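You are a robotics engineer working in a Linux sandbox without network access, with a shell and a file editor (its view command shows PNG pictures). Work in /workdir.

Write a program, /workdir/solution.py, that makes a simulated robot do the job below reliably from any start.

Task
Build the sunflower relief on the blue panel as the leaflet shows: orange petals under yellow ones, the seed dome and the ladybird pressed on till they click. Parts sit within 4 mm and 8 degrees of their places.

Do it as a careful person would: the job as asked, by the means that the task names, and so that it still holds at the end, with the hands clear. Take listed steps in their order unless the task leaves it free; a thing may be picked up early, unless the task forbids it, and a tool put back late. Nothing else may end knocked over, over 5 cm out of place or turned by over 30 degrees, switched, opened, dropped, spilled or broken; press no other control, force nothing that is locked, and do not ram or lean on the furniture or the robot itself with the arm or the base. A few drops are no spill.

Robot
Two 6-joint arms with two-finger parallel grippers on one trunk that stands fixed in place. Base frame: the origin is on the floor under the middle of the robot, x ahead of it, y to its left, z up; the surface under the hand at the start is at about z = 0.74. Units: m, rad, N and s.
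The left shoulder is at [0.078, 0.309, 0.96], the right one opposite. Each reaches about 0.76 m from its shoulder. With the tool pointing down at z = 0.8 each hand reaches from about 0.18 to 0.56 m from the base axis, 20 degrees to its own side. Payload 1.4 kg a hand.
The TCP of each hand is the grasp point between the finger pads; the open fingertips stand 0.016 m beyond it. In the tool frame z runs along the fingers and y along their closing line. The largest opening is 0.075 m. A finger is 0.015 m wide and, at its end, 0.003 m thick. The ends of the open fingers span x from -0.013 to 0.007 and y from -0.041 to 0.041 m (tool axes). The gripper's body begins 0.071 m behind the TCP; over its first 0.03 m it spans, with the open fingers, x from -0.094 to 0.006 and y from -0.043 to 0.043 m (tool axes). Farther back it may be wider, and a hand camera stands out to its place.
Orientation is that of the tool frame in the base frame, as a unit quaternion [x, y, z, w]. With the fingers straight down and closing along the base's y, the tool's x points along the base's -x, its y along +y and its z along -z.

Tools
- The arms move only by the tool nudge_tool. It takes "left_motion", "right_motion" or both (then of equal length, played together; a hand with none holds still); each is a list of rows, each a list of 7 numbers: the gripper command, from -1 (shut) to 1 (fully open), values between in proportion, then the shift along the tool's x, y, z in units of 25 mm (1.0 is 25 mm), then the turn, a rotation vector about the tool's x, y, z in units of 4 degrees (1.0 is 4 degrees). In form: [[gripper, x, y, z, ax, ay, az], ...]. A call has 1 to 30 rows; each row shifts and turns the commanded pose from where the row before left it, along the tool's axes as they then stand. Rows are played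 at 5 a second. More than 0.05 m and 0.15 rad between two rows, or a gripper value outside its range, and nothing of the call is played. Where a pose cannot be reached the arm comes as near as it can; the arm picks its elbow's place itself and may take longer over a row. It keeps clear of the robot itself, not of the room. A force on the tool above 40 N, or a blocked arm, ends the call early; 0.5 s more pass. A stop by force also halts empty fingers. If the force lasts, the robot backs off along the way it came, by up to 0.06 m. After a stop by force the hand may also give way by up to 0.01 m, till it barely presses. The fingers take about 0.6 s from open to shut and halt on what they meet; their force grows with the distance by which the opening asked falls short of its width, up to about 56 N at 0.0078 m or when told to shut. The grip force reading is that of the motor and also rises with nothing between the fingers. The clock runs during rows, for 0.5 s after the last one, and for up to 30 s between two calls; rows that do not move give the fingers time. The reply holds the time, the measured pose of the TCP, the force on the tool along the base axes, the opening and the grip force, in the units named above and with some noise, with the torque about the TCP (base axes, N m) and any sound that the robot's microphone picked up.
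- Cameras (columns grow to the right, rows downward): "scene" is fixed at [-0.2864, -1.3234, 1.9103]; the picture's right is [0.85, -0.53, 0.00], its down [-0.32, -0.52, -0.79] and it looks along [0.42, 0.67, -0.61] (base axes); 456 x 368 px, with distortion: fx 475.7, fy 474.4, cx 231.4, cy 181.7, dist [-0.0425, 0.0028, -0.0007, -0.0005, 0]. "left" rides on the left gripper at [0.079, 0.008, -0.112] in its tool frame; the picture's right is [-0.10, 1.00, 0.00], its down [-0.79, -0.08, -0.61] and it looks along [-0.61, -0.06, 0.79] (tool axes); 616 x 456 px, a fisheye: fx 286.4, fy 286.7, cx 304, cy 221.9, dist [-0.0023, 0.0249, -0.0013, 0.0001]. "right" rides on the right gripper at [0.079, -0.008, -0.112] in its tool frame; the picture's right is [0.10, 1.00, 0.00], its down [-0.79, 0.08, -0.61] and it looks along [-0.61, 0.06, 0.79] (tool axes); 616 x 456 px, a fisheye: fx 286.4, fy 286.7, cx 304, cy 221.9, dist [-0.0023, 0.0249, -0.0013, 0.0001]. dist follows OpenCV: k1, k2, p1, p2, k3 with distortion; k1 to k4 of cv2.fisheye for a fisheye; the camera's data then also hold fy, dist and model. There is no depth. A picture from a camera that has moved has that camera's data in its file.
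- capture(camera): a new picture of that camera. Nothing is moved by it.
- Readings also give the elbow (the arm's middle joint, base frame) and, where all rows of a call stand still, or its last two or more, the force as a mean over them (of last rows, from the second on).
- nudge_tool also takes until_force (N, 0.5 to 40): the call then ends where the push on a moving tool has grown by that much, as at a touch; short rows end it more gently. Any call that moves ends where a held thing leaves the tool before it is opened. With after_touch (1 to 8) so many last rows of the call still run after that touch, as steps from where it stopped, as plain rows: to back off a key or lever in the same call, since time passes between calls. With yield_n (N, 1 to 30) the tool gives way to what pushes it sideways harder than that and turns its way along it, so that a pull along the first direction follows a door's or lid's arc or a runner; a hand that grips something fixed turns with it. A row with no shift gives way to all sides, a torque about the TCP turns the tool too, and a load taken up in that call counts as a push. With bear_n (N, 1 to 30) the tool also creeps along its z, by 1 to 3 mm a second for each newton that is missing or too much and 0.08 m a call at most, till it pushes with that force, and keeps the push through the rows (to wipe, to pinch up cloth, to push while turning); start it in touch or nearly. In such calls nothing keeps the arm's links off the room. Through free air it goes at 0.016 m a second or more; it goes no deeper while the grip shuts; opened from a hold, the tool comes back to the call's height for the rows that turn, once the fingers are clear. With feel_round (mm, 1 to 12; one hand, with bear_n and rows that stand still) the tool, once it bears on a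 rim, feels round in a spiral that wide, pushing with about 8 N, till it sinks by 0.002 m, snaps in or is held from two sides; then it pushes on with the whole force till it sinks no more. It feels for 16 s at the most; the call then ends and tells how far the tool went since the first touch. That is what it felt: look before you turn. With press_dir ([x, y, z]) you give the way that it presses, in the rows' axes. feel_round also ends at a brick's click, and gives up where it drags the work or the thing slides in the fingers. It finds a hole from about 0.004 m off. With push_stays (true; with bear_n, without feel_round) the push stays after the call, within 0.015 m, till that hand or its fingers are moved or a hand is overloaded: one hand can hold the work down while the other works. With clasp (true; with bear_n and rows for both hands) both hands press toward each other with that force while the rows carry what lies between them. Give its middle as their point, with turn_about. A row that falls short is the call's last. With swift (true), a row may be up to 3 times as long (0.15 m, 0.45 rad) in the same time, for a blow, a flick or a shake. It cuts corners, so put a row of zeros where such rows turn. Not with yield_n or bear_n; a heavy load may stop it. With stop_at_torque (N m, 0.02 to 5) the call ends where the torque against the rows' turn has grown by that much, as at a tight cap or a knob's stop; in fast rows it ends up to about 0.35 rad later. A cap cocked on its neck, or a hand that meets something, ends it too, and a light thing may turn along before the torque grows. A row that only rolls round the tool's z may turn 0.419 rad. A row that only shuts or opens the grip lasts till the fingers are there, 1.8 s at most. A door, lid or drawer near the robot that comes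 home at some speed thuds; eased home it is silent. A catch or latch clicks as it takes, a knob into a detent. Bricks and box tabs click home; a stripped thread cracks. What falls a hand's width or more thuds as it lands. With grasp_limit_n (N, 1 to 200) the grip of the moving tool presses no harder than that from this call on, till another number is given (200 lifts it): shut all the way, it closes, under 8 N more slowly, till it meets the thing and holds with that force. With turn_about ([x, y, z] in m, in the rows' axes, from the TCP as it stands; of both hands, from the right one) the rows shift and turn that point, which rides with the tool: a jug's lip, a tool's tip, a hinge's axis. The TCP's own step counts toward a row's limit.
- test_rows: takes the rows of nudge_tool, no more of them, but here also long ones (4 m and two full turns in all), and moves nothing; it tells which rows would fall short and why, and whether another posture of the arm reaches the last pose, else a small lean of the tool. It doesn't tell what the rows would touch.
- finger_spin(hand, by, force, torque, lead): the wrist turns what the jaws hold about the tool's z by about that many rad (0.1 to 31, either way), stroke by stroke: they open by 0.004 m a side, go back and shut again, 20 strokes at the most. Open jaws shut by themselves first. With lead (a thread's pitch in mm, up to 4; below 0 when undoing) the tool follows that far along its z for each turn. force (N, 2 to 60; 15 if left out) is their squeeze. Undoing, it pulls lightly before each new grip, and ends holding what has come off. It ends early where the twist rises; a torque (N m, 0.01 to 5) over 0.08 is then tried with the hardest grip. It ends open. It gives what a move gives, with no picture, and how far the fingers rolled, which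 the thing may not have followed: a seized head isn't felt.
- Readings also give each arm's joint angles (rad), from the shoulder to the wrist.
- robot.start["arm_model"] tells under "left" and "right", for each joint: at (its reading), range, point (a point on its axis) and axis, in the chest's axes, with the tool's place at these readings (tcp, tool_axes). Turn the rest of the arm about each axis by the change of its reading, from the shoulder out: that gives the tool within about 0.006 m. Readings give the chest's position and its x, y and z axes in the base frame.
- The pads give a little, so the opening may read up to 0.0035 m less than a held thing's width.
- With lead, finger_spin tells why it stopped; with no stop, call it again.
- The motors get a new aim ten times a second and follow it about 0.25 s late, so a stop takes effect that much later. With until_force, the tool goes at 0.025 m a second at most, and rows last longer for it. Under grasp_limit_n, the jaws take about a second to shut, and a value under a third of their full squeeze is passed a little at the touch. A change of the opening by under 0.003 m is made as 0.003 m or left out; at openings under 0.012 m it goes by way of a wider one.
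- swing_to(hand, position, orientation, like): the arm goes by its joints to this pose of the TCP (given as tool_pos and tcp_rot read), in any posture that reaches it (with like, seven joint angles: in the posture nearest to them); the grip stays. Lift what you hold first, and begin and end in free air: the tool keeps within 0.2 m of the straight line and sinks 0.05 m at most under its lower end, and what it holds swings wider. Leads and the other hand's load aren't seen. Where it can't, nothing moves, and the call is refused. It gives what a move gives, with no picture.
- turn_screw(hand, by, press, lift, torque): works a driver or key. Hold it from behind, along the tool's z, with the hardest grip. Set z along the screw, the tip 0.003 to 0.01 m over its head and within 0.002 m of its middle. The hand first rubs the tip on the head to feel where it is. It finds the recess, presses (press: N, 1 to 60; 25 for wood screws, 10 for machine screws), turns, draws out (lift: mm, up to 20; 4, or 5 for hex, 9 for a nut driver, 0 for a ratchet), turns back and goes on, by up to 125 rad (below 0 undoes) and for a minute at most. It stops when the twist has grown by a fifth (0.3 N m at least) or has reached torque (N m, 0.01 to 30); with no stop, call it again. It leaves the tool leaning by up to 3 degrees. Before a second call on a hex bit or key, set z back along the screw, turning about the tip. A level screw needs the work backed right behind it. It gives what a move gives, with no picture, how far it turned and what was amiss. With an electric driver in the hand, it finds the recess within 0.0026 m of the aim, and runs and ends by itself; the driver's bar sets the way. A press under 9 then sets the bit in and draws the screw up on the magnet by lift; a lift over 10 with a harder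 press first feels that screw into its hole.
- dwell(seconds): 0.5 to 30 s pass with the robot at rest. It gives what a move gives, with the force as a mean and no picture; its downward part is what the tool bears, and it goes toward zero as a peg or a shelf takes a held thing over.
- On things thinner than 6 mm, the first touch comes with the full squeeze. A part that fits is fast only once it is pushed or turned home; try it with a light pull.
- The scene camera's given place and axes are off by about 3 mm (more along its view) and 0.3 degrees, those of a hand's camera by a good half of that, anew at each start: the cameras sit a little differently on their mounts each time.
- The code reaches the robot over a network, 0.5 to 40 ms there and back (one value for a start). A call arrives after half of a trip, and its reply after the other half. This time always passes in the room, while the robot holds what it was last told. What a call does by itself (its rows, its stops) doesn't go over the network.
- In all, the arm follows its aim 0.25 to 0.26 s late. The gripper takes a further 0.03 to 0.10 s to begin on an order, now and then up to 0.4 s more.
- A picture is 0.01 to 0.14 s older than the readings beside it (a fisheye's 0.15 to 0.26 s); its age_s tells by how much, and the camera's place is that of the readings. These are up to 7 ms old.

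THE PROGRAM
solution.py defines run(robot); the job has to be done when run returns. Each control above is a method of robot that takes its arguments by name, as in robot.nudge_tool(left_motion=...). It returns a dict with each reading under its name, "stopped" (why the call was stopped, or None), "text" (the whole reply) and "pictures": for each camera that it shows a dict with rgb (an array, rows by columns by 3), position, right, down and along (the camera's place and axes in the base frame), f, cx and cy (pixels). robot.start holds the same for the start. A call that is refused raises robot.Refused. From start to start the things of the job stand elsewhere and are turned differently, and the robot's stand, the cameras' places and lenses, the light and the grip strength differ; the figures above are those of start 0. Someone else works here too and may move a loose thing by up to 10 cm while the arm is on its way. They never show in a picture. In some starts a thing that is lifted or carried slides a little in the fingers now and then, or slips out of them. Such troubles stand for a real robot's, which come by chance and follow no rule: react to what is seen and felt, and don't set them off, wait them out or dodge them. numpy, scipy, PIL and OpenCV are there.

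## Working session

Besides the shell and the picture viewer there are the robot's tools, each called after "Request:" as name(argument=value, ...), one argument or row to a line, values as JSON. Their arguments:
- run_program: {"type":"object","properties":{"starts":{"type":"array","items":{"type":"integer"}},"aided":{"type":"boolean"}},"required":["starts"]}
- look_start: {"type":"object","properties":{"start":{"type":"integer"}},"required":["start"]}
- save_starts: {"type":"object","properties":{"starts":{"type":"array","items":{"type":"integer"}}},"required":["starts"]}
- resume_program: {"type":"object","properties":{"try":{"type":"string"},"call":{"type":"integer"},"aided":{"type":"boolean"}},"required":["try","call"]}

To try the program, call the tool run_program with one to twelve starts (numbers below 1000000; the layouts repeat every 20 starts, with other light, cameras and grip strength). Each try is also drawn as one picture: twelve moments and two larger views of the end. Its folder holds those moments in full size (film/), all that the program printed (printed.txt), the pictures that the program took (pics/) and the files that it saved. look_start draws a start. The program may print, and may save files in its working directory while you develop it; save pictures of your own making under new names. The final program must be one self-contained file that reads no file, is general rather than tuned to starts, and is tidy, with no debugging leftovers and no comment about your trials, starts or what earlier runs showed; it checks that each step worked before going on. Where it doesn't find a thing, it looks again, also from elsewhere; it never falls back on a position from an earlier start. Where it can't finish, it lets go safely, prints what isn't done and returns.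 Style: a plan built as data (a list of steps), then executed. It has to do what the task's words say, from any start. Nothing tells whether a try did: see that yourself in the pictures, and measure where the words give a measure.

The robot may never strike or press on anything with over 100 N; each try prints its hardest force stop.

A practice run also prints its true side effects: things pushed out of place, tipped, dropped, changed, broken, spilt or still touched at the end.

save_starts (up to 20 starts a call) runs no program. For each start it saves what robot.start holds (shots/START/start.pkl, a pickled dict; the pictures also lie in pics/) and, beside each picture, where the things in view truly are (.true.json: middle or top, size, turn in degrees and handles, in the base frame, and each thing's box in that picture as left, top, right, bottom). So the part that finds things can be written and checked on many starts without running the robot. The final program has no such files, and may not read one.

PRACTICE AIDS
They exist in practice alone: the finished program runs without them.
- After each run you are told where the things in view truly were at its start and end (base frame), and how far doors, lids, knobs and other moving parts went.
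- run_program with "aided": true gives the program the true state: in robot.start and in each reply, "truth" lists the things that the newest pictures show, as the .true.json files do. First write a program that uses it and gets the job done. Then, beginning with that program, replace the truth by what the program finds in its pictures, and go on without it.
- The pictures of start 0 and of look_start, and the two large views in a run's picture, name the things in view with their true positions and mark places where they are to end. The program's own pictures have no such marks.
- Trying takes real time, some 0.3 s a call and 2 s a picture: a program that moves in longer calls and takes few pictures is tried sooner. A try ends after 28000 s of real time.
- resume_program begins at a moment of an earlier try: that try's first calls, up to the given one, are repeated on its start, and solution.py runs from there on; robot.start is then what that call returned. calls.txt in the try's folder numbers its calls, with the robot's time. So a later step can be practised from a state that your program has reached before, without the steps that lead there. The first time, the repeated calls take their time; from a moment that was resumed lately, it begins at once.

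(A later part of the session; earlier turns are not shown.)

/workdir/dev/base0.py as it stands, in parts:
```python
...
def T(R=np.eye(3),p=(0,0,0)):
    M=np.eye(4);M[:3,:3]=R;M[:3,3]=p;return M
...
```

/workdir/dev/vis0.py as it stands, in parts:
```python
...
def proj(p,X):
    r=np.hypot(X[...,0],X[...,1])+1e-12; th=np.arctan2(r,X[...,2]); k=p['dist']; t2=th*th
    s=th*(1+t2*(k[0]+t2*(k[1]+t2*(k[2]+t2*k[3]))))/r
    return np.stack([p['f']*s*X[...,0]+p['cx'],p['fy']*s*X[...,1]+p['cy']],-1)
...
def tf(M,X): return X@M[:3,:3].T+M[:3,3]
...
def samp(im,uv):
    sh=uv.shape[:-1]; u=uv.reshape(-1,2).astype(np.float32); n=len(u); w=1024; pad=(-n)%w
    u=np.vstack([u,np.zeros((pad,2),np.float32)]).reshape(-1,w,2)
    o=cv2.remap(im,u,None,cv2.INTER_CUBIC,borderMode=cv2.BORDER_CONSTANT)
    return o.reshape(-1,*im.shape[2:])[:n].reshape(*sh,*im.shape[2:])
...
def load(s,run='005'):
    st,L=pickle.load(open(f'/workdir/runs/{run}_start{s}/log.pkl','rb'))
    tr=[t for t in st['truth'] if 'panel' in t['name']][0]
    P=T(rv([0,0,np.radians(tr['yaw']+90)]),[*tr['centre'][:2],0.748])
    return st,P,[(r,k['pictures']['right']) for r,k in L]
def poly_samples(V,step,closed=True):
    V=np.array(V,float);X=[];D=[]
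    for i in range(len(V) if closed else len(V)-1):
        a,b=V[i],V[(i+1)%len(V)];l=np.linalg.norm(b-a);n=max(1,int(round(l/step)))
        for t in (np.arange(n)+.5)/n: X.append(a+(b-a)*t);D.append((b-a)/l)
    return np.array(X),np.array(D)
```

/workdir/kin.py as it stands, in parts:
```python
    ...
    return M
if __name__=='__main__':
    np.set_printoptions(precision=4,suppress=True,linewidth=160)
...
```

View /workdir/v/a.png

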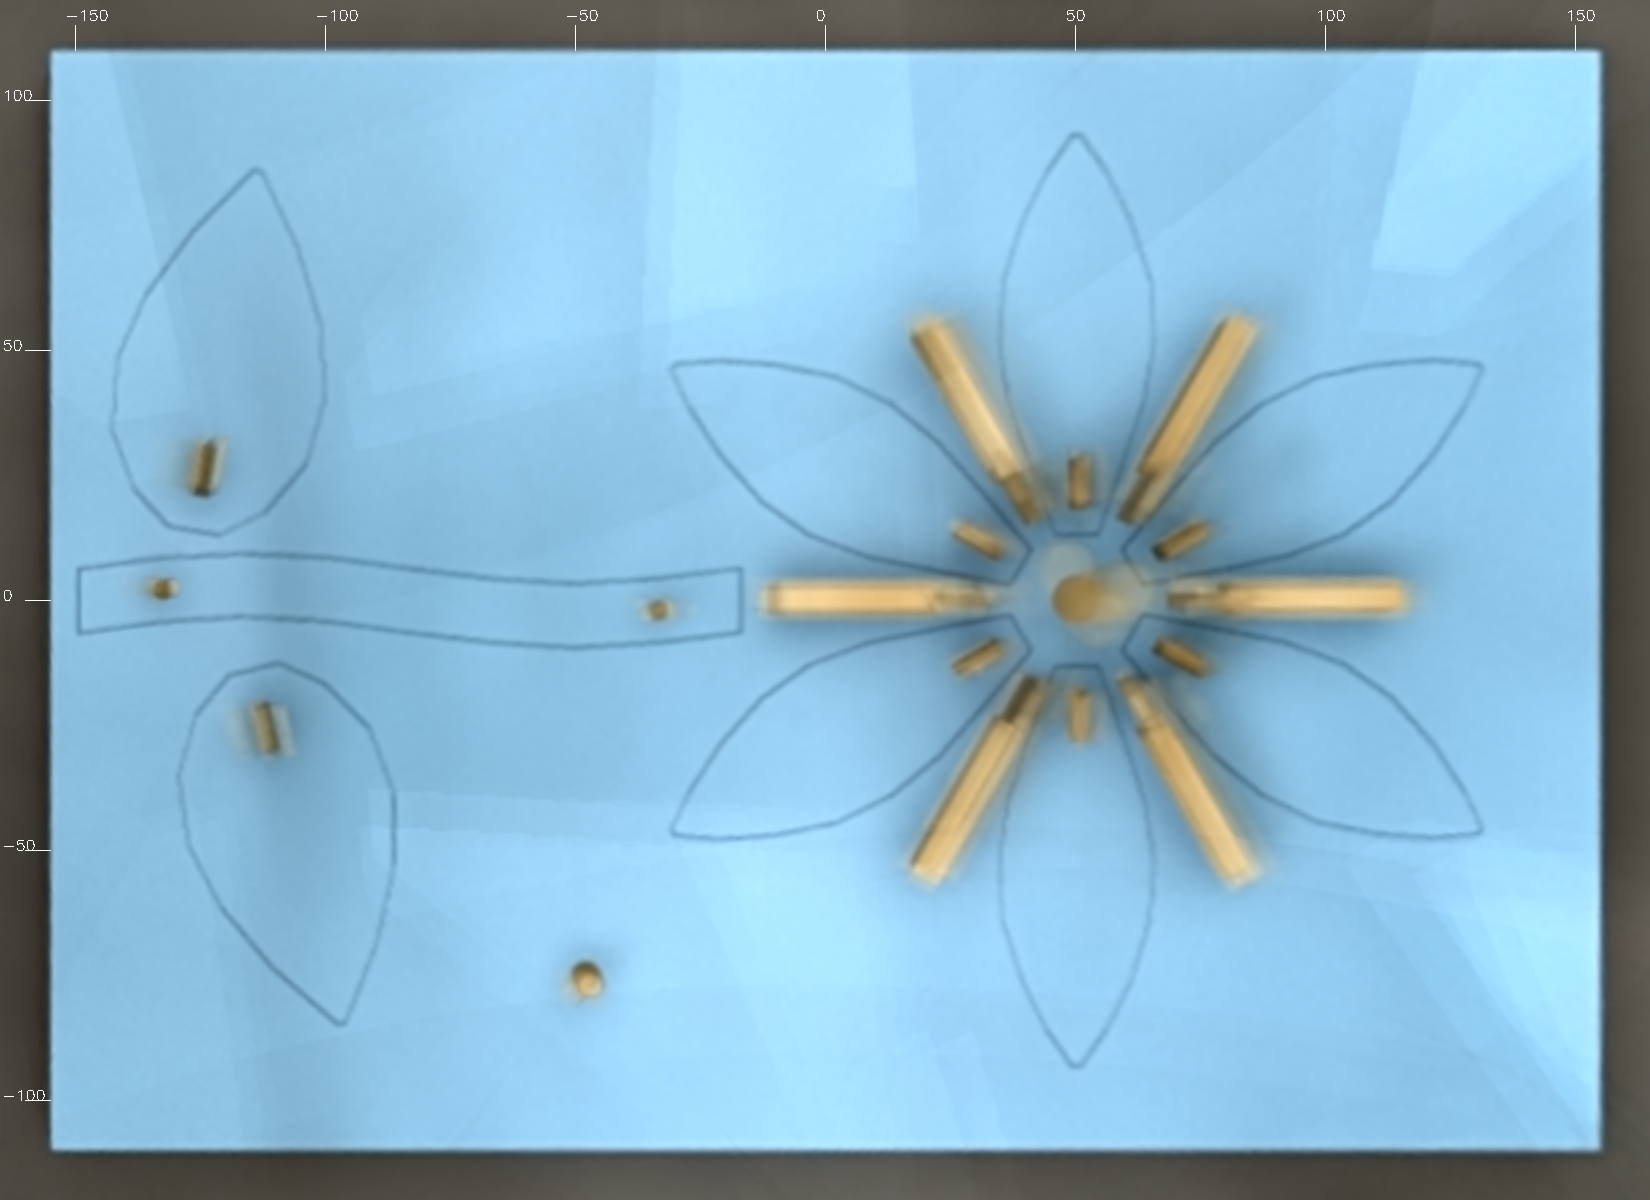

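```bash
cd /workdir/dev; cat > cal3.py <<'E'
from vis0 import *
A=np.load('ortho.npy'); G=np.log(A[...,1]+A[...,2]+1); Rg=cv2.GaussianBlur(G,(0,0),4)-cv2.GaussianBlur(G,(0,0),1)
def at(xy): return samp(Rg,np.stack([825+xy[...,0]*5,600-xy[...,1]*5],-1))
def ridge(P,n,R=2.):
    o=np.arange(-R,R+.01,.05); f=at(P[:,None]+o[None,:,None]*n[:,None]); f=ndi.gaussian_filter1d(f,2,axis=1); return o[f.argmax(1)]
def fitpoly(V,its=6,R=1.5):
    V=np.array(V,float)
    for it in range(its):
        lines=[]
        for i in range(len(V)):
            a,b=V[i],V[(i+1)%len(V)];l=np.linalg.norm(b-a);d=(b-a)/l;n=np.array([d[1],-d[0]]);t=np.linspace(1,l-1,20)
            o=ridge(a+t[:,None]*d,np.tile(n,(20,1)),R); k=np.polyfit(t,o,1); lines.append((a+n*k[1],b+n*(k[1]+k[0]*l)))
        W=[]
        for i in range(len(V)):
            (a,b),(c,d)=lines[i-1],lines[i]; u=(b-a)/np.linalg.norm(b-a);v=(d-c)/np.linalg.norm(d-c)
            if abs(u[0]*v[1]-u[1]*v[0])>.12: W.append(a+u*np.linalg.solve(np.c_[u,-v],c-a)[0])
            else: W.append((b+c)/2)
        V=np.array(W);R=.8
    return V
s=np.arange(15,93,1.); g=np.interp(s,[13.3,22,33,43,53,63,73,83,93.5],[4.3,7.5,11.5,14.3,15.2,14.8,11.7,6.7,0])
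H=[]
for k in range(6):
    a=np.radians(30+60*k);u=np.array([np.cos(a),np.sin(a)]);v=np.array([-u[1],u[0]])
    for sg in (1,-1): H.append(g+ridge([50.2,0]+s[:,None]*u+sg*g[:,None]*v,np.tile(sg*v,(len(s),1)),1.5))
    o=ridge(np.array([[50.2,0]+13.3*u+t*v for t in(-2,0,2)]),np.tile(u,(3,1)),1.5); print('base',13.3+o.mean(),(H[-1]-H[-2])[30:70].mean()/2)
H=np.median(H,0); print(np.c_[s,H,np.gradient(H)].T.round(2).tolist()[1])
px=lambda L:[((x-825)/5,(600-y)/5) for x,y in L]
l1=fitpoly(px([(258,168),(187,240),(147,297),(119,360),(111,427),(132,488),(167,524),(218,535),(266,513),(305,466),(324,401),(322,328),(297,246)]));print(l1.T)
l2=fitpoly(px([(343,1026),(384,921),(395,852),(393,790),(368,723),(324,682),(277,662),(228,676),(194,716),(178,777),(190,851),(221,907),(272,968)]));print(l2.T)
x=np.arange(-147,-18,3.); c=3.0*np.sin((x+149.3)/132.6*2*np.pi)
up=c+6.5+ridge(np.c_[x,c+6.5],np.tile([0,1],(len(x),1)));lo=c-6.5+ridge(np.c_[x,c-6.5],np.tile([0,1],(len(x),1)))
print((up+lo)/2-c,up-lo, -149.3+ridge(np.array([[-149.3,0]]),np.array([[1,0]])),-16.7+ridge(np.array([[-16.7,0]]),np.array([[1,0]])))
ims=[]
for c,a in [((-124.5,26.5),82),((-111.5,-26),-78),((50.2,23),90)]:
    a=np.radians(a);u=np.array([np.cos(a),np.sin(a)]);v=np.array([-u[1],u[0]])
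    gs,gt=np.meshgrid(np.arange(-20,80,1/16),np.arange(25,-25,-1/16))
    ims.append(np.clip(230-at(c+gs[...,None]*u+gt[...,None]*v)*2500,0,255).astype(np.uint8)[:500 if len(ims)<3 else None])
cv2.imwrite('../v/a.png',np.vstack(ims))
E
python3 cal3.py
```

```text
base 13.01666666666667 -0.11000000000000006
base 13.133333333333335 0.06937500000000005
base 13.01666666666667 0.07125000000000002
base 12.850000000000001 0.100625
base 13.133333333333335 0.004375000000000062
base 12.883333333333335 -0.30125000000000035
[4.93, 5.29, 5.61, 5.95, 6.3, 6.61, 6.98, 7.35, 7.71, 8.08, 8.42, 8.75, 9.12, 9.48, 9.8, 10.16, 10.42, 10.84, 11.15, 11.48, 11.84, 12.19, 12.57, 12.82, 13.23, 13.51, 13.72, 13.87, 14.0, 14.14, 14.36, 14.52, 14.58, 14.85, 15.02, 15.13, 15.24, 15.36, 15.35, 15.29, 15.22, 15.16, 15.14, 15.1, 14.99, 14.9, 14.83, 14.66, 14.6, 14.57, 14.31, 13.95, 13.66, 13.32, 12.96, 12.66, 12.35, 12.01, 11.68, 11.4, 11.0, 10.62, 10.12, 9.68, 9.25, 8.75, 8.18, 7.73, 7.2, 6.74, 6.25, 5.64, 5.05, 4.36, 3.7, 2.91, 2.25, 1.61]
[[-113.38 -126.3  -135.98 -141.5  -142.68 -138.08 -131.33 -121.12 -112.05 -103.77 -100.03 -101.02 -105.65]
 [  86.89   74.12   60.99   48.67   34.13   22.03   14.79   13.03   17.66   27.32   40.75   55.33   70.84]]
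[[ -96.53  -89.88  -86.27  -86.31  -91.16 -100.14 -109.39 -119.32 -125.89 -129.36 -127.31 -120.8  -110.34]
 [ -85.55  -69.09  -52.97  -38.52  -25.63  -16.66  -12.51  -15.04  -22.78  -35.01  -49.16  -61.51  -73.74]]
[-0.25 -0.2  -0.2  -0.12 -0.07 -0.12 -0.07 -0.17 -0.22 -0.2   0.08 -0.1  -0.12 -0.15 -0.17 -0.02  0.08  0.   -0.1  -0.05 -0.12 -0.1  -0.05  0.08  0.05  0.1   0.03  0.05
  0.15  0.2   0.23  0.1  -0.05  0.05  0.1   0.25  0.28  0.13  0.1   0.18  0.2   0.15  0.05] [12.9  12.8  12.9  12.95 12.85 12.85 12.85 12.45 12.85 12.5  12.55 12.7  12.55 12.6  12.75 12.65 12.75 12.8  12.8  12.9  12.85 12.9  12.9  12.75 12.8  12.8  12.65 12.7
 12.8  12.8  12.75 12.7  12.8  12.7  12.8  12.8  12.65 12.75 12.8  12.85 12.8  12.9  12.8 ] [-149.3] [-16.9]
```

View /workdir/v/a.png

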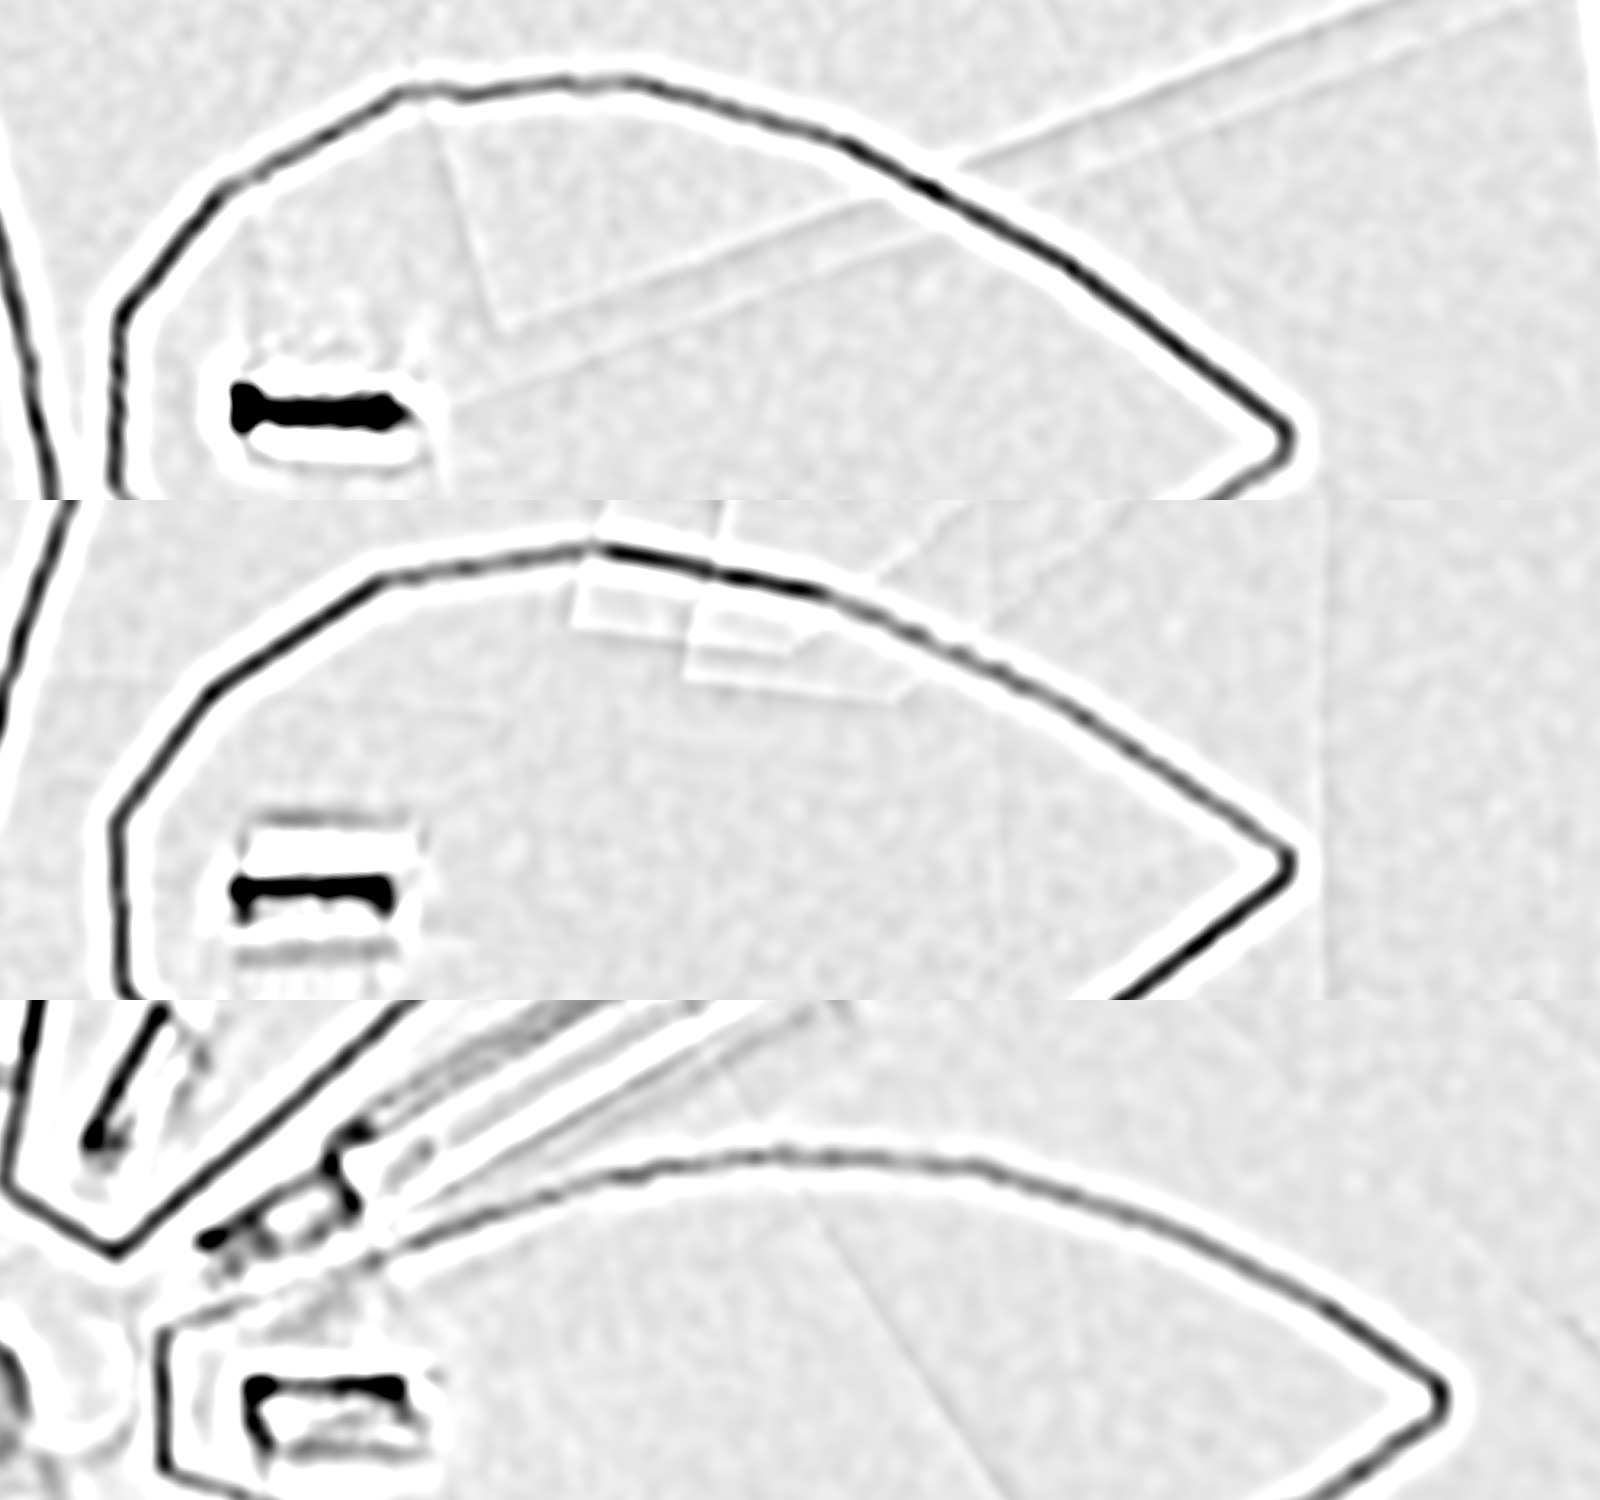

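```bash
cd /workdir/dev; cat > cal4.py <<'E'
from vis0 import *
poses=pickle.load(open('poses1.pkl','rb'))
np.set_printoptions(precision=0,suppress=True,linewidth=200)
for s in [16,6,8,5]:
    st,P,L=load(s); p=L[0][1]; M=poses[s,0]
    X,D=poly_samples([[.0,.11,0],[.1,.11,0]],0.001,False)
    uv=proj(p,tf(M,X)); t=proj(p,tf(M,X+D*1e-4))-uv; t/=np.linalg.norm(t,axis=1)[:,None]; n=np.c_[-t[:,1],t[:,0]]
    o=np.arange(-5,5.01,.5); f=samp(p['rgb'].astype(np.float32),uv[:,None]+o[None,:,None]*n[:,None]); print(s,p['f'],p['dist']); print(f.mean(0).T, f[:,0].std(0))
import json
np.set_printoptions(precision=0,suppress=True,linewidth=200)
for s in range(20):
    d=pickle.load(open(f'../shots/{s}/start.pkl','rb')); im=d['pictures']['right']['rgb']; o={}
    for t in json.load(open(f'../shots/{s}/pics/000_right.true.json'))['things']:
        if 'box' in t:
            b=t['box']; c=im[b[1]:b[3]+1,b[0]:b[2]+1].reshape(-1,3).astype(float)
            k=(c.max(1)-c.min(1)); m=k>=np.percentile(k,85); o.setdefault(t['name'][:6],[]).append(np.median(c[m],0))
            if 'petal' in t['name']: o.setdefault('table',[]).append(np.median(c[k<=np.percentile(k,30)],0))
    print(s,*[f"{k}{np.median(v,0).astype(int)}" for k,v in sorted(o.items())],set(t['foot_top_z'][0] for t in json.load(open(f'../shots/{s}/pics/000_right.true.json'))['things']))
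E
python3 cal4.py
```

```text
16 286.4 [-0.  0. -0.  0.]
[[ 74.  74.  74.  73.  73.  70.  67.  64.  65.  77.  97. 119. 132. 136. 134. 132. 131. 130. 130. 130. 130.]
 [ 66.  66.  66.  66.  65.  64.  62.  62.  69.  87. 114. 143. 161. 169. 170. 169. 168. 167. 167. 167. 167.]
 [ 60.  60.  60.  60.  59.  59.  59.  61.  72.  95. 128. 161. 183. 194. 196. 196. 195. 195. 194. 194. 194.]] [4. 4. 5.]
6 286.4 [-0.  0. -0.  0.]
[[ 58.  57.  56.  56.  55.  52.  49.  47.  51.  63.  80.  98. 111. 118. 119. 118. 116. 115. 115. 115. 115.]
 [ 52.  52.  51.  51.  50.  48.  47.  49.  59.  76. 100. 124. 143. 153. 157. 157. 156. 156. 156. 156. 156.]
 [ 48.  48.  47.  47.  47.  47.  47.  52.  65.  87. 116. 144. 166. 180. 185. 187. 187. 186. 186. 186. 186.]] [6. 5. 5.]
8 286.4 [-0.  0. -0.  0.]
[[ 74.  73.  72.  72.  71.  69.  65.  57.  55.  70. 100. 130. 144. 145. 140. 136. 134. 134. 134. 134. 134.]
 [ 72.  71.  70.  70.  69.  68.  65.  61.  65.  87. 126. 164. 185. 190. 188. 185. 184. 183. 183. 183. 183.]
 [ 64.  63.  62.  61.  61.  60.  59.  58.  65.  93. 138. 182. 208. 216. 215. 213. 212. 212. 212. 212. 212.]] [8. 8. 8.]
5 286.4 [-0.  0. -0.  0.]
[[ 72.  72.  71.  71.  70.  67.  62.  55.  55.  71. 101. 131. 149. 150. 146. 142. 140. 140. 140. 140. 140.]
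 [ 74.  73.  72.  72.  71.  70.  66.  63.  69.  93. 132. 171. 195. 202. 200. 197. 196. 196. 196. 196. 196.]
 [ 69.  68.  67.  67.  66.  66.  64.  64.  74. 103. 148. 194. 223. 233. 233. 232. 231. 230. 230. 230. 230.]] [4. 4. 4.]
0 blue r[137 198 251] flower[ 78 160  35] green [ 77 155  57] orange[230 127  37] seed r[138  90  31] table[79 83 85] yellow[248 215  23] {0.74}
1 blue r[122 161 185] flower[ 72 126  26] green [ 56 115  22] orange[205 104  22] table[70 61 52] yellow[226 178  24] {0.74}
2 blue r[159 207 234] flower[ 85 147  31] green [ 82 152  38] orange[233 124  45] table[86 79 68] yellow[241 194  48] {0.74}Traceback (most recent call last):
  File "/workdir/dev/cal4.py", line 16, in <module>
    k=(c.max(1)-c.min(1)); m=k>=np.percentile(k,85); o.setdefault(t['name'][:6],[]).append(np.median(c[m],0))
                                ~~~~~~~~~~~~~^^^^^^
    return _quantile_unchecked(
        a, q, axis, out, overwrite_input, method, keepdims, weights)
    return _ureduce(a,
                    func=_quantile_ureduce_func,
    ...<5 lines>...
                    overwrite_input=overwrite_input,
                    method=method)
    r = func(a, **kwargs)
    result = _quantile(arr,
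                       quantiles=q,
    ...<2 lines>...
                       out=out,
                       weights=wgt)
    slices_having_nans = np.isnan(arr[-1, ...])
                                  ~~~^^^^^^^^^
IndexError: index -1 is out of bounds for axis 0 with size 0
```

```bash
cd /workdir/dev; cat > g1.py <<'E'
"""model-based edge fitting, mm"""
import numpy as np, cv2, pickle, sys, time
from scipy.spatial import ConvexHull
from scipy.spatial.transform import Rotation
from scipy.optimize import least_squares
np.set_printoptions(precision=2,suppress=True,linewidth=170)
def frame(rot=np.eye(3), pos=(0, 0, 0)):
    m = np.eye(4); m[:3, :3], m[:3, 3] = rot, pos
    return m
def turn(v): return cv2.Rodrigues(np.array(v, float))[0]
def rotvec(rot): return Rotation.from_matrix(rot).as_rotvec()
def inv(m): return frame(m[:3, :3].T, -m[:3, :3].T @ m[:3, 3])
def apply(m, pts): return np.asarray(pts) @ m[:3, :3].T + m[:3, 3]
def flat(x, y, z, deg=0.0): return frame(turn([0, 0, np.radians(deg)]), [x, y, z])
def twist(v): return frame(turn(v[3:]), v[:3])
def untwist(m): return np.r_[m[:3, 3], rotvec(m[:3, :3])]
def unit(v): return v / (np.linalg.norm(v, axis=-1, keepdims=True) + 1e-12)

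class View:
    def __init__(self, pic):
        self.rgb = pic['rgb'].astype(np.float32)
        self.f, self.c, self.k = np.array([pic['f'], pic['fy']]), np.array([pic['cx'], pic['cy']]), pic['dist']
        self.read = frame(Rotation.from_matrix(np.c_[pic['right'], pic['down'], pic['along']]).as_matrix(), np.array(pic['position']) * 1e3)
        m=np.ones(self.rgb.shape[:2],np.uint8)
        v,u=np.mgrid[:456,:616]; m[np.hypot(u-pic['cx'],v-pic['cy'])>318]=0; m[:3]=0;m[:,:3]=0;m[:,-3:]=0;m[-3:]=0
        self.round=m.copy()
        cv2.fillPoly(m,[np.array([[222,165],[242,165],[232,295],[362,300],[362,178],[385,178],[485,300],[430,456],[170,456],[105,300]])],0)
        self.free=m.astype(np.float32)
    def bend(self, th):
        t = th * th
        return 1 + t * (self.k[0] + t * (self.k[1] + t * (self.k[2] + t * self.k[3])))
    def project(self, p):
        r = np.hypot(p[..., 0], p[..., 1]) + 1e-9
        th = np.minimum(np.arctan2(r, p[..., 2]), 1.8)
        return p[..., :2] * (th * self.bend(th) / r)[..., None] * self.f + self.c
    def rays(self, uv):
        xy = (uv - self.c) / self.f
        th = r = np.linalg.norm(xy, axis=-1) + 1e-9
        for _ in range(5): th = r / self.bend(th)
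        return np.concatenate([xy * (np.sin(th) / r)[..., None], np.cos(th)[..., None]], -1)
def sample(im, uv, how=cv2.INTER_CUBIC):
    return cv2.remap(im, uv.astype(np.float32), None, how, borderMode=cv2.BORDER_CONSTANT)

NAMES=['table','blue','wood','orange','yellow','green','ring','dome','red','black']
TINT=np.array([(70,66,60),(130,180,215),(185,145,80),(225,115,30),(235,190,25),(72,140,30),(135,82,28),(48,26,18),(200,25,20),(20,20,20)],float)
TINT/=TINT.sum(1,keepdims=True)
TABLE,BLUE,WOOD,ORANGE,YELLOW,GREEN,RING,DOME,RED,BLACK=range(10)
class Solid:
    def __init__(self, points, colour):
        self.points, self.colour = np.asarray(points, float), colour
        self.planes = np.unique(ConvexHull(self.points).equations.round(4), axis=0)
        self.centre = (self.points.min(0) + self.points.max(0)) / 2
        self.radius = np.linalg.norm(self.points - self.centre, axis=1).max()
    def depth(self, eye, rays):
        out = np.full(len(rays), np.inf)
        to = self.centre - eye
        near = np.flatnonzero(to @ to - (rays @ to) ** 2 < self.radius ** 2)
        slope = rays[near] @ self.planes[:, :3].T
        t = -(self.planes[:, :3] @ eye + self.planes[:, 3]) / np.where(slope == 0, 1e-12, slope)
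        enter, leave = np.where(slope < 0, t, 0).max(1), np.where(slope >= 0, t, np.inf).min(1)
        out[near] = np.where(enter < leave, enter, np.inf)
        return out
    def rim(self, eye):
        d = self.points - eye
        axis = unit(self.centre - eye)
        e1 = unit(np.cross(axis, [.3, .9, .1])); e2=np.cross(axis, e1)
        g = (d @ np.c_[e1, e2]) / np.maximum(d @ axis, 1e-3)[:, None]
        return cv2.convexHull((g*1000).astype(np.float32), returnPoints=False)[:, 0]
def cast(scene, rays):
    """scene: list of (pose in camera, solids)"""
    best, colour = np.full(len(rays), np.inf), np.zeros(len(rays), int)
    for pose, solids in scene:
        eye, local = inv(pose)[:3, 3], rays @ pose[:3, :3]
        for s in solids:
            d = s.depth(eye, local)
            colour[d < best] = s.colour
            best = np.minimum(best, d)
    return best, colour
def along(path, eye, step):
    """samples along a polyline, evenly spaced as seen from the eye: segment index, fraction"""
    d = unit(path - eye)
    length = np.linalg.norm(np.diff(d, axis=0), axis=1) + 1e-9
    s = np.r_[0, np.cumsum(length)]
    t = np.arange(step / 2, s[-1], step)
    i = np.searchsorted(s, t) - 1
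    return i, (t - s[i]) / length[i]
def normals(view, pose, X, D):
    uv = view.project(apply(pose, X))
    t = unit(view.project(apply(pose, X + .05 * D)) - uv)
    return uv, np.c_[t[:, 1], -t[:, 0]]
def step_edges(view, uv, n, a, b, reach):
    """a: colour class on the -n side, b on the +n side"""
    o = np.arange(-reach - 3.5, reach + 3.51, .5)
    at = uv[:, None] + o[None, :, None] * n[:, None]
    p = sample(view.rgb, at); free = sample(view.free, at, cv2.INTER_NEAREST)
    tint = (p + 3) / (p + 3).sum(-1, keepdims=True)
    want = TINT[a] - TINT[b]
    f = np.einsum('ntc,nc->nt', tint, want / ((want ** 2).sum(1, keepdims=True)+1e-9))
    da=np.linalg.norm(tint-TINT[a][:,None],axis=-1); db=np.linalg.norm(tint-TINT[b][:,None],axis=-1)
    m=len(o)-14; r=np.arange(len(uv))
    score = (f[:, 3:3+m] + f[:, 5:5+m] - f[:, 9:9+m] - f[:, 11:11+m]) / 2 * free[:, 3:3+m] * free[:, 11:11+m]
    j = (score * (1 - .3 * (o[7:-7] / reach) ** 2)).argmax(1)
    win = p[r[:, None], j[:, None] + np.arange(15)]
    jump = win[:, 1:4].mean(1) - win[:, 11:14].mean(1)
    prof = np.einsum('ntc,nc->nt', win, unit(jump))
    g = prof[:, :-2] - prof[:, 2:]
    g = g[:, :-2] + 2*g[:, 1:-1] + g[:, 2:]
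    k = g[:, 1:-1].argmax(1) + 1
    l, c, h = g[r, k - 1], g[r, k], g[r, k + 1]
    off = o[j + k + 2] + .25 * (l - h) / np.minimum(l - 2 * c + h, -1e-6)
    ok = (score[r, j] > .3) & (c >= l) & (c >= h) & (np.linalg.norm(jump, axis=1) > 10)
    return off, ok
def dark_lines(view, uv, n, reach):
    o = np.arange(-reach - 2.5, reach + 2.51, .5)
    t = np.c_[-n[:, 1], n[:, 0]]
    at = uv[:, None] + o[None, :, None] * n[:, None]
    p = np.log(sum(sample(view.rgb, at + s * t[:, None])[...,1:].sum(-1) for s in (-1, 0, 1)).clip(0) + 20)
    p = p[:, :-2] + 2*p[:, 1:-1] + p[:, 2:]
    g = (p[:, :-8] + p[:, 8:]) / 8 - p[:, 4:-4]/4
    side = (np.minimum(p[:, :-8], p[:, 8:]) - p[:, 4:-4])/4
    r = np.arange(len(uv)); k = side[:, 1:-1].argmax(1) + 1
    k = np.clip(k + np.stack([g[r, k + d] for d in (-1, 0, 1)]).argmax(0) - 1, 1, g.shape[1] - 2)
    l, c, h = g[r, k - 1], g[r, k], g[r, k + 1]
    off = o[k + 5] + .25 * (l - h) / np.minimum(l - 2 * c + h, -1e-9)
    ok = (side[r, k] > .02) & (c >= l) & (c >= h) & (sample(view.free, at, cv2.INTER_NEAREST).min(1) > 0)
    return off, ok
def sides(view, scene, pose, X, uv, n, gap=2.5):
    """colour classes left and right of each sample, and whether it is a clean visible edge"""
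    o = np.array([-gap, -.3, .3, gap])
    d, c = cast(scene, view.rays(uv[:, None] + o[None, :, None] * n[:, None]).reshape(-1, 3))
    d, c = d.reshape(-1, 4), c.reshape(-1, 4)
    far = np.linalg.norm(apply(pose, X), axis=1)
    seen = (d[:, 1:3].max(1) > far - 1.) & (c[:, 0] == c[:, 1]) & (c[:, 2] == c[:, 3])
    return c[:, 1], c[:, 2], seen
def ring_of(half):
    h = np.array(half, float)
    return np.vstack([h * [1, -1], h[::-1][h[::-1, 1] > 0]])
def lift(xy, z): return np.c_[xy, np.full(len(xy), z)]
def rect(x, y): return np.array([[x, y], [-x, y], [-x, -y], [x, -y]]) / 2
def circle(d, n=20):
    a = np.arange(n) * 2 * np.pi / n
    return np.c_[np.cos(a), np.sin(a)] * d / 2
def load(s,run='005',hand='right'):
    st,L=pickle.load(open(f'/workdir/runs/{run}_start{s}/log.pkl','rb'))
    return st,[(r,View(k['pictures'][hand])) for r,k in L]
E
cat > cal5.py <<'E'
from g1 import *
par=dict(cx=50.1,cy=0,px=310,py=220,th=8,tr=23,tl=9.5,tw=3,tz=7.5,tc=.7,tch=1,yz=16.5,r0=28,r1=63,rw=6.5,rz=9,pd=10,pz=38,pc=1.8,pch=2.5,
  l1x=-124.2,l1y=26.5,l1a=80,l2x=-111.6,l2y=-25.5,l2a=-76,ll=10,lw=3,lz=7,s1x=-132.6,s1y=2.1,s2x=-33.5,s2y=-2.1,sd=4,sz=7,sc=.7,sch=1,bx=-48,by=-75,bd=5,bz=7,bc=.7,bch=1.,
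  b1=0,b2=0,s0=-149.3,s1=-16.8,sa=2.9,sw=12.8)
PET=np.array([(13,4.25),(40,13.55),(52,15.4),(64,14.6),(75,11),(85,6.3),(93.5,0)],float)
LEAF=np.array([(-13,5),(-7,13),(4,19.4),(17.5,21),(31,18.5),(45.5,11.5),(60.5,0)],float)
for i,(a,b) in enumerate(PET): par[f'P{i}a']=a; par[f'P{i}b']=b
for i,(a,b) in enumerate(LEAF): par[f'L{i}a']=a; par[f'L{i}b']=b
def model(p):
    g=type('o',(),p)
    def tab(l,w,z): return np.vstack([lift(rect(l,w),0),lift(rect(l,w),z-g.tch),lift(rect(l-2*g.tc,w-2*g.tc),z)])
    def pin(d,z,c,h): return np.vstack([lift(circle(d),0),lift(circle(d),z-h),lift(circle(d-2*c),z)])
    S=[]; C=flat(g.cx,g.cy,0)
    for k in range(6):
        S.append(apply(C@flat(0,0,0,30+60*k)@flat(g.tr,0,0),tab(g.tl,g.tw,g.tz)))
        S.append(apply(C@flat(0,0,0,60*k)@flat(g.tr,0,0),tab(g.tl,g.tw,g.yz)))
        r=rect(g.r1-g.r0,g.rw); S.append(apply(C@flat(0,0,0,60*k)@flat((g.r0+g.r1)/2,0,0),np.vstack([lift(r,0),lift(r,g.rz)])))
    S.append(apply(C,pin(g.pd,g.pz,g.pc,g.pch)))
    L1,L2=flat(g.l1x,g.l1y,0,g.l1a),flat(g.l2x,g.l2y,0,g.l2a)
    S+=[apply(L1,tab(g.ll,g.lw,g.lz)),apply(L2,tab(g.ll,g.lw,g.lz))]
    S+=[apply(flat(g.s1x,g.s1y,0),pin(g.sd,g.sz,g.sc,g.sch)),apply(flat(g.s2x,g.s2y,0),pin(g.sd,g.sz,g.sc,g.sch)),apply(flat(g.bx,g.by,0),pin(g.bd,g.bz,g.bc,g.bch))]
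    pet=np.array([(p[f'P{i}a'],p[f'P{i}b']) for i in range(7)]); leaf=np.array([(p[f'L{i}a'],p[f'L{i}b']) for i in range(7)])
    rg=lambda h: np.vstack([h*[1,-1],h[::-1][1:]])
    lines=[apply(C@flat(0,0,0,30+60*k),lift(rg(pet),0)) for k in range(6)]+[apply(L,lift(rg(leaf),0)) for L in (L1,L2)]
    t=np.linspace(0,1,17); x=g.s0+t*(g.s1-g.s0); c=g.sa*np.sin(2*np.pi*t); lines.append(lift(np.vstack([np.c_[x,c-g.sw/2],np.c_[x,c+g.sw/2][::-1]]),0))
    return S,lines,lift(rect(g.px,g.py),0)
def allpts(p):
    S,l,e=model(p); return np.vstack(S+l+[e])
if __name__=='__main__':
  try: par,poses=pickle.load(open('cal5.pkl','rb'))
  except Exception:
    poses=pickle.load(open('poses1.pkl','rb'))
    for M in poses.values(): M[:3,3]*=1000
  data={s:load(s)[1] for s in [16,8,5]}
  fixed=['px','py','th','P6b','L6b','r0']
  for it,reach in enumerate(eval(sys.argv[1])):
    S,lines,edge=model(par); sol=[Solid(s,WOOD) for s in S]; base=[Solid(np.vstack([edge,edge-[0,0,.05]]),BLUE)]
    V=allpts(par); st=np.cumsum([0]+[len(a) for a in S+lines+[edge]])
    keys=[k for k in par if k not in fixed]; dV=np.stack([(allpts({**par,k:par[k]+.01})-V)/.01 for k in keys],-1)
    H=np.eye(len(keys))*3; G=np.zeros(len(keys)); stats=[]
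    for s,L in data.items():
      for i,(r,v) in enumerate(L):
        M=poses[s,i]; eye=inv(M)[:3,3]; I=[];Jx=[];Fr=[];K=[]
        for m in range(len(st)-1):
            idx=st[m]+(sol[m].rim(eye) if m<len(S) else np.arange(st[m+1]-st[m])); idx=np.r_[idx,idx[0]]
            a,f=along(V[idx],eye,(2 if m<len(S) else 4)/286); I.append(idx[a]);Jx.append(idx[a+1]);Fr.append(f);K.append(np.full(len(a),0 if m<len(S) else 1 if m<len(st)-2 else 2))
        I,Jx,Fr,K=map(np.concatenate,(I,Jx,Fr,K)); X=V[I]+Fr[:,None]*(V[Jx]-V[I]); D=unit(V[Jx]-V[I])
        uv,n=normals(v,M,X,D); a,b,seen=sides(v,[(M,sol+base)],M,X,uv,n)
        off,ok=step_edges(v,uv,n,a,b,reach); o2,ok2=dark_lines(v,uv,n,reach)
        off=np.where(K==1,o2,off); ok=seen&np.where(K==1,ok2&(a==BLUE)&(b==BLUE),ok&(a!=b)&((a==BLUE)|(b==BLUE)))
        I,Jx,Fr,K,X,uv,n,off,a=[z[ok] for z in (I,Jx,Fr,K,X,uv,n,off,a)]
        gX=np.stack([((v.project(apply(M,X+.01*e))-uv)*n).sum(1)/.01 for e in np.eye(3)],1)
        Jp=np.c_[gX,np.cross(X,gX)]
        Jk=np.einsum('nc,nck->nk',gX,dV[I]*(1-Fr)[:,None,None]+dV[Jx]*Fr[:,None,None])
        sg=np.where(a==BLUE,1,-1); Jk[:,keys.index('b1')]=sg*(K==0); Jk[:,keys.index('b2')]=sg*(K==2)
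        res=off-Jk[:,keys.index('b1')]*par['b1']-Jk[:,keys.index('b2')]*par['b2']; e=res.copy()
        for sc in (reach/2,reach/4,max(.25,reach/8)):
            w=1/(1+(e/sc)**2); A=Jp.T@(Jp*w[:,None])+np.diag([.01]*3+[100]*3); d=np.linalg.solve(A,Jp.T@(w*res)); e=res-Jp@d
        poses[s,i]=M@twist(d); B=Jp.T@(Jk*w[:,None]); H+=Jk.T@(Jk*w[:,None])-B.T@np.linalg.solve(A,B); G+=Jk.T@(w*e)
        stats.append([np.median(abs(e[K==k])) if (K==k).any() else np.nan for k in range(3)]+[(K==k).sum() for k in range(3)])
    d=np.linalg.solve(H,G)
    for k,x in zip(keys,d): par[k]+=x
    print(it,np.nanmean(stats,0),abs(d).max())
  print({k:round(float(v),2) for k,v in par.items()})
  pickle.dump((par,poses),open('cal5.pkl','wb'))
E
time python3 cal5.py "[5,4,3,3,2,2,2,2]"
```

```text
0 [  0.51   0.17   0.11 388.9  250.96 124.56] 1.847267089359331
1 [  0.2    0.12   0.09 395.74 253.9  124.41] 0.6692367439751558
2 [  0.2    0.11   0.09 397.99 255.53 124.65] 0.42328553861055834
3 [  0.2    0.11   0.1  398.14 255.59 124.71] 0.2689577740255768
4 [  0.19   0.11   0.1  398.06 256.81 125.33] 0.13264748257557268
5 [  0.19   0.1    0.1  397.84 256.9  125.33] 0.07004111545773635
6 [  0.18   0.1    0.1  397.94 256.97 125.32] 0.049788929927005496
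7 [  0.18   0.1    0.1  397.79 256.94 125.34] 0.04639386046576695
{'cx': 50.2, 'cy': 0.02, 'px': 310.0, 'py': 220.0, 'th': 8.0, 'tr': 23.02, 'tl': 10.19, 'tw': 3.09, 'tz': 7.48, 'tc': 0.21, 'tch': -0.05, 'yz': 16.48, 'r0': 28.0, 'r1': 61.99, 'rw': 5.88, 'rz': 9.13, 'pd': 10.16, 'pz': 34.58, 'pc': 1.25, 'pch': 1.85, 'l1x': -124.05, 'l1y': 25.72, 'l1a': 80.05, 'l2x': -111.45, 'l2y': -25.38, 'l2a': -75.82, 'll': 10.19, 'lw': 3.12, 'lz': 7.65, 's1x': -132.52, 's1y': 2.17, 's2x': -33.36, 's2y': -2.1, 'sd': 4.15, 'sz': 7.17, 'sc': 0.48, 'sch': 1.79, 'bx': -47.88, 'by': -75.06, 'bd': 6.12, 'bz': 6.83, 'bc': 0.53, 'bch': 1.88, 'b1': 0.2, 'b2': -0.2, 's0': -149.3, 's1': -16.89, 'sa': 2.93, 'sw': 12.74, 'P0a': 13.04, 'P0b': 4.18, 'P1a': 39.6, 'P1b': 13.36, 'P2a': 52.02, 'P2b': 15.4, 'P3a': 63.96, 'P3b': 14.55, 'P4a': 75.95, 'P4b': 10.61, 'P5a': 86.52, 'P5b': 5.35, 'P6a': 93.85, 'P6b': 0.0, 'L0a': -11.95, 'L0b': 5.13, 'L1a': -5.87, 'L1b': 13.25, 'L2a': 5.08, 'L2b': 19.69, 'L3a': 19.06, 'L3b': 21.13, 'L4a': 32.85, 'L4b': 17.72, 'L5a': 47.14, 'L5b': 10.56, 'L6a': 62.02, 'L6b': 0.0}
real	0m21.516s
user	0m40.048s
sys	0m0.753s
```

```bash
cd /workdir/dev; cat > ov.py <<'E'
from cal5 import *
par,poses=pickle.load(open('cal5.pkl','rb'))
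S,lines,edge=model(par)
def tile(s,i,P,half=28,sc=8):
    v=D[s][i][1]; M=poses[s,i]; c=v.project(apply(M,np.array(P,float))); eye=inv(M)[:3,3]
    gx,gy=np.meshgrid(*[np.arange(2*half*sc)/sc-half]*2); im=np.clip(sample(v.rgb,np.stack([c[0]-gx,c[1]-gy],-1))*1.4,0,255).astype(np.uint8)[...,::-1].copy()
    for q in S+[edge,edge-[0,0,8],edge-[0,0,12]]:
        if len(q)>4: r=q[Solid(q,0).rim(eye)]; pts=np.vstack([r+(np.roll(r,1,0)-r)*t for t in (0,.25,.5,.75)])
        else: pts=np.vstack([q+(np.roll(q,1,0)-q)*t for t in np.linspace(0,1,200)])
        for u in (c-v.project(apply(M,pts))+half)*sc:
            if abs(u).max()<2000: cv2.circle(im,tuple(int(round(x)) for x in u),1,(0,0,255),-1)
    return im
D={s:load(s)[1] for s in [16,8,5]}
T=[tile(16,24,(50,0,30)),tile(16,24,(27,0,14)),tile(16,33,(50,-23,5)),tile(16,33,(-48,-75,4)),tile(5,23,(-33,-2,4)),tile(5,7,(-124,26,4)),tile(5,23,(50,0,30)),tile(5,34,(0,-110,-4))]
cv2.imwrite('../v/a.png',np.vstack([np.hstack(T[:4]),np.hstack(T[4:])]))
E
python3 ov.py
```

```text
(no output)
```

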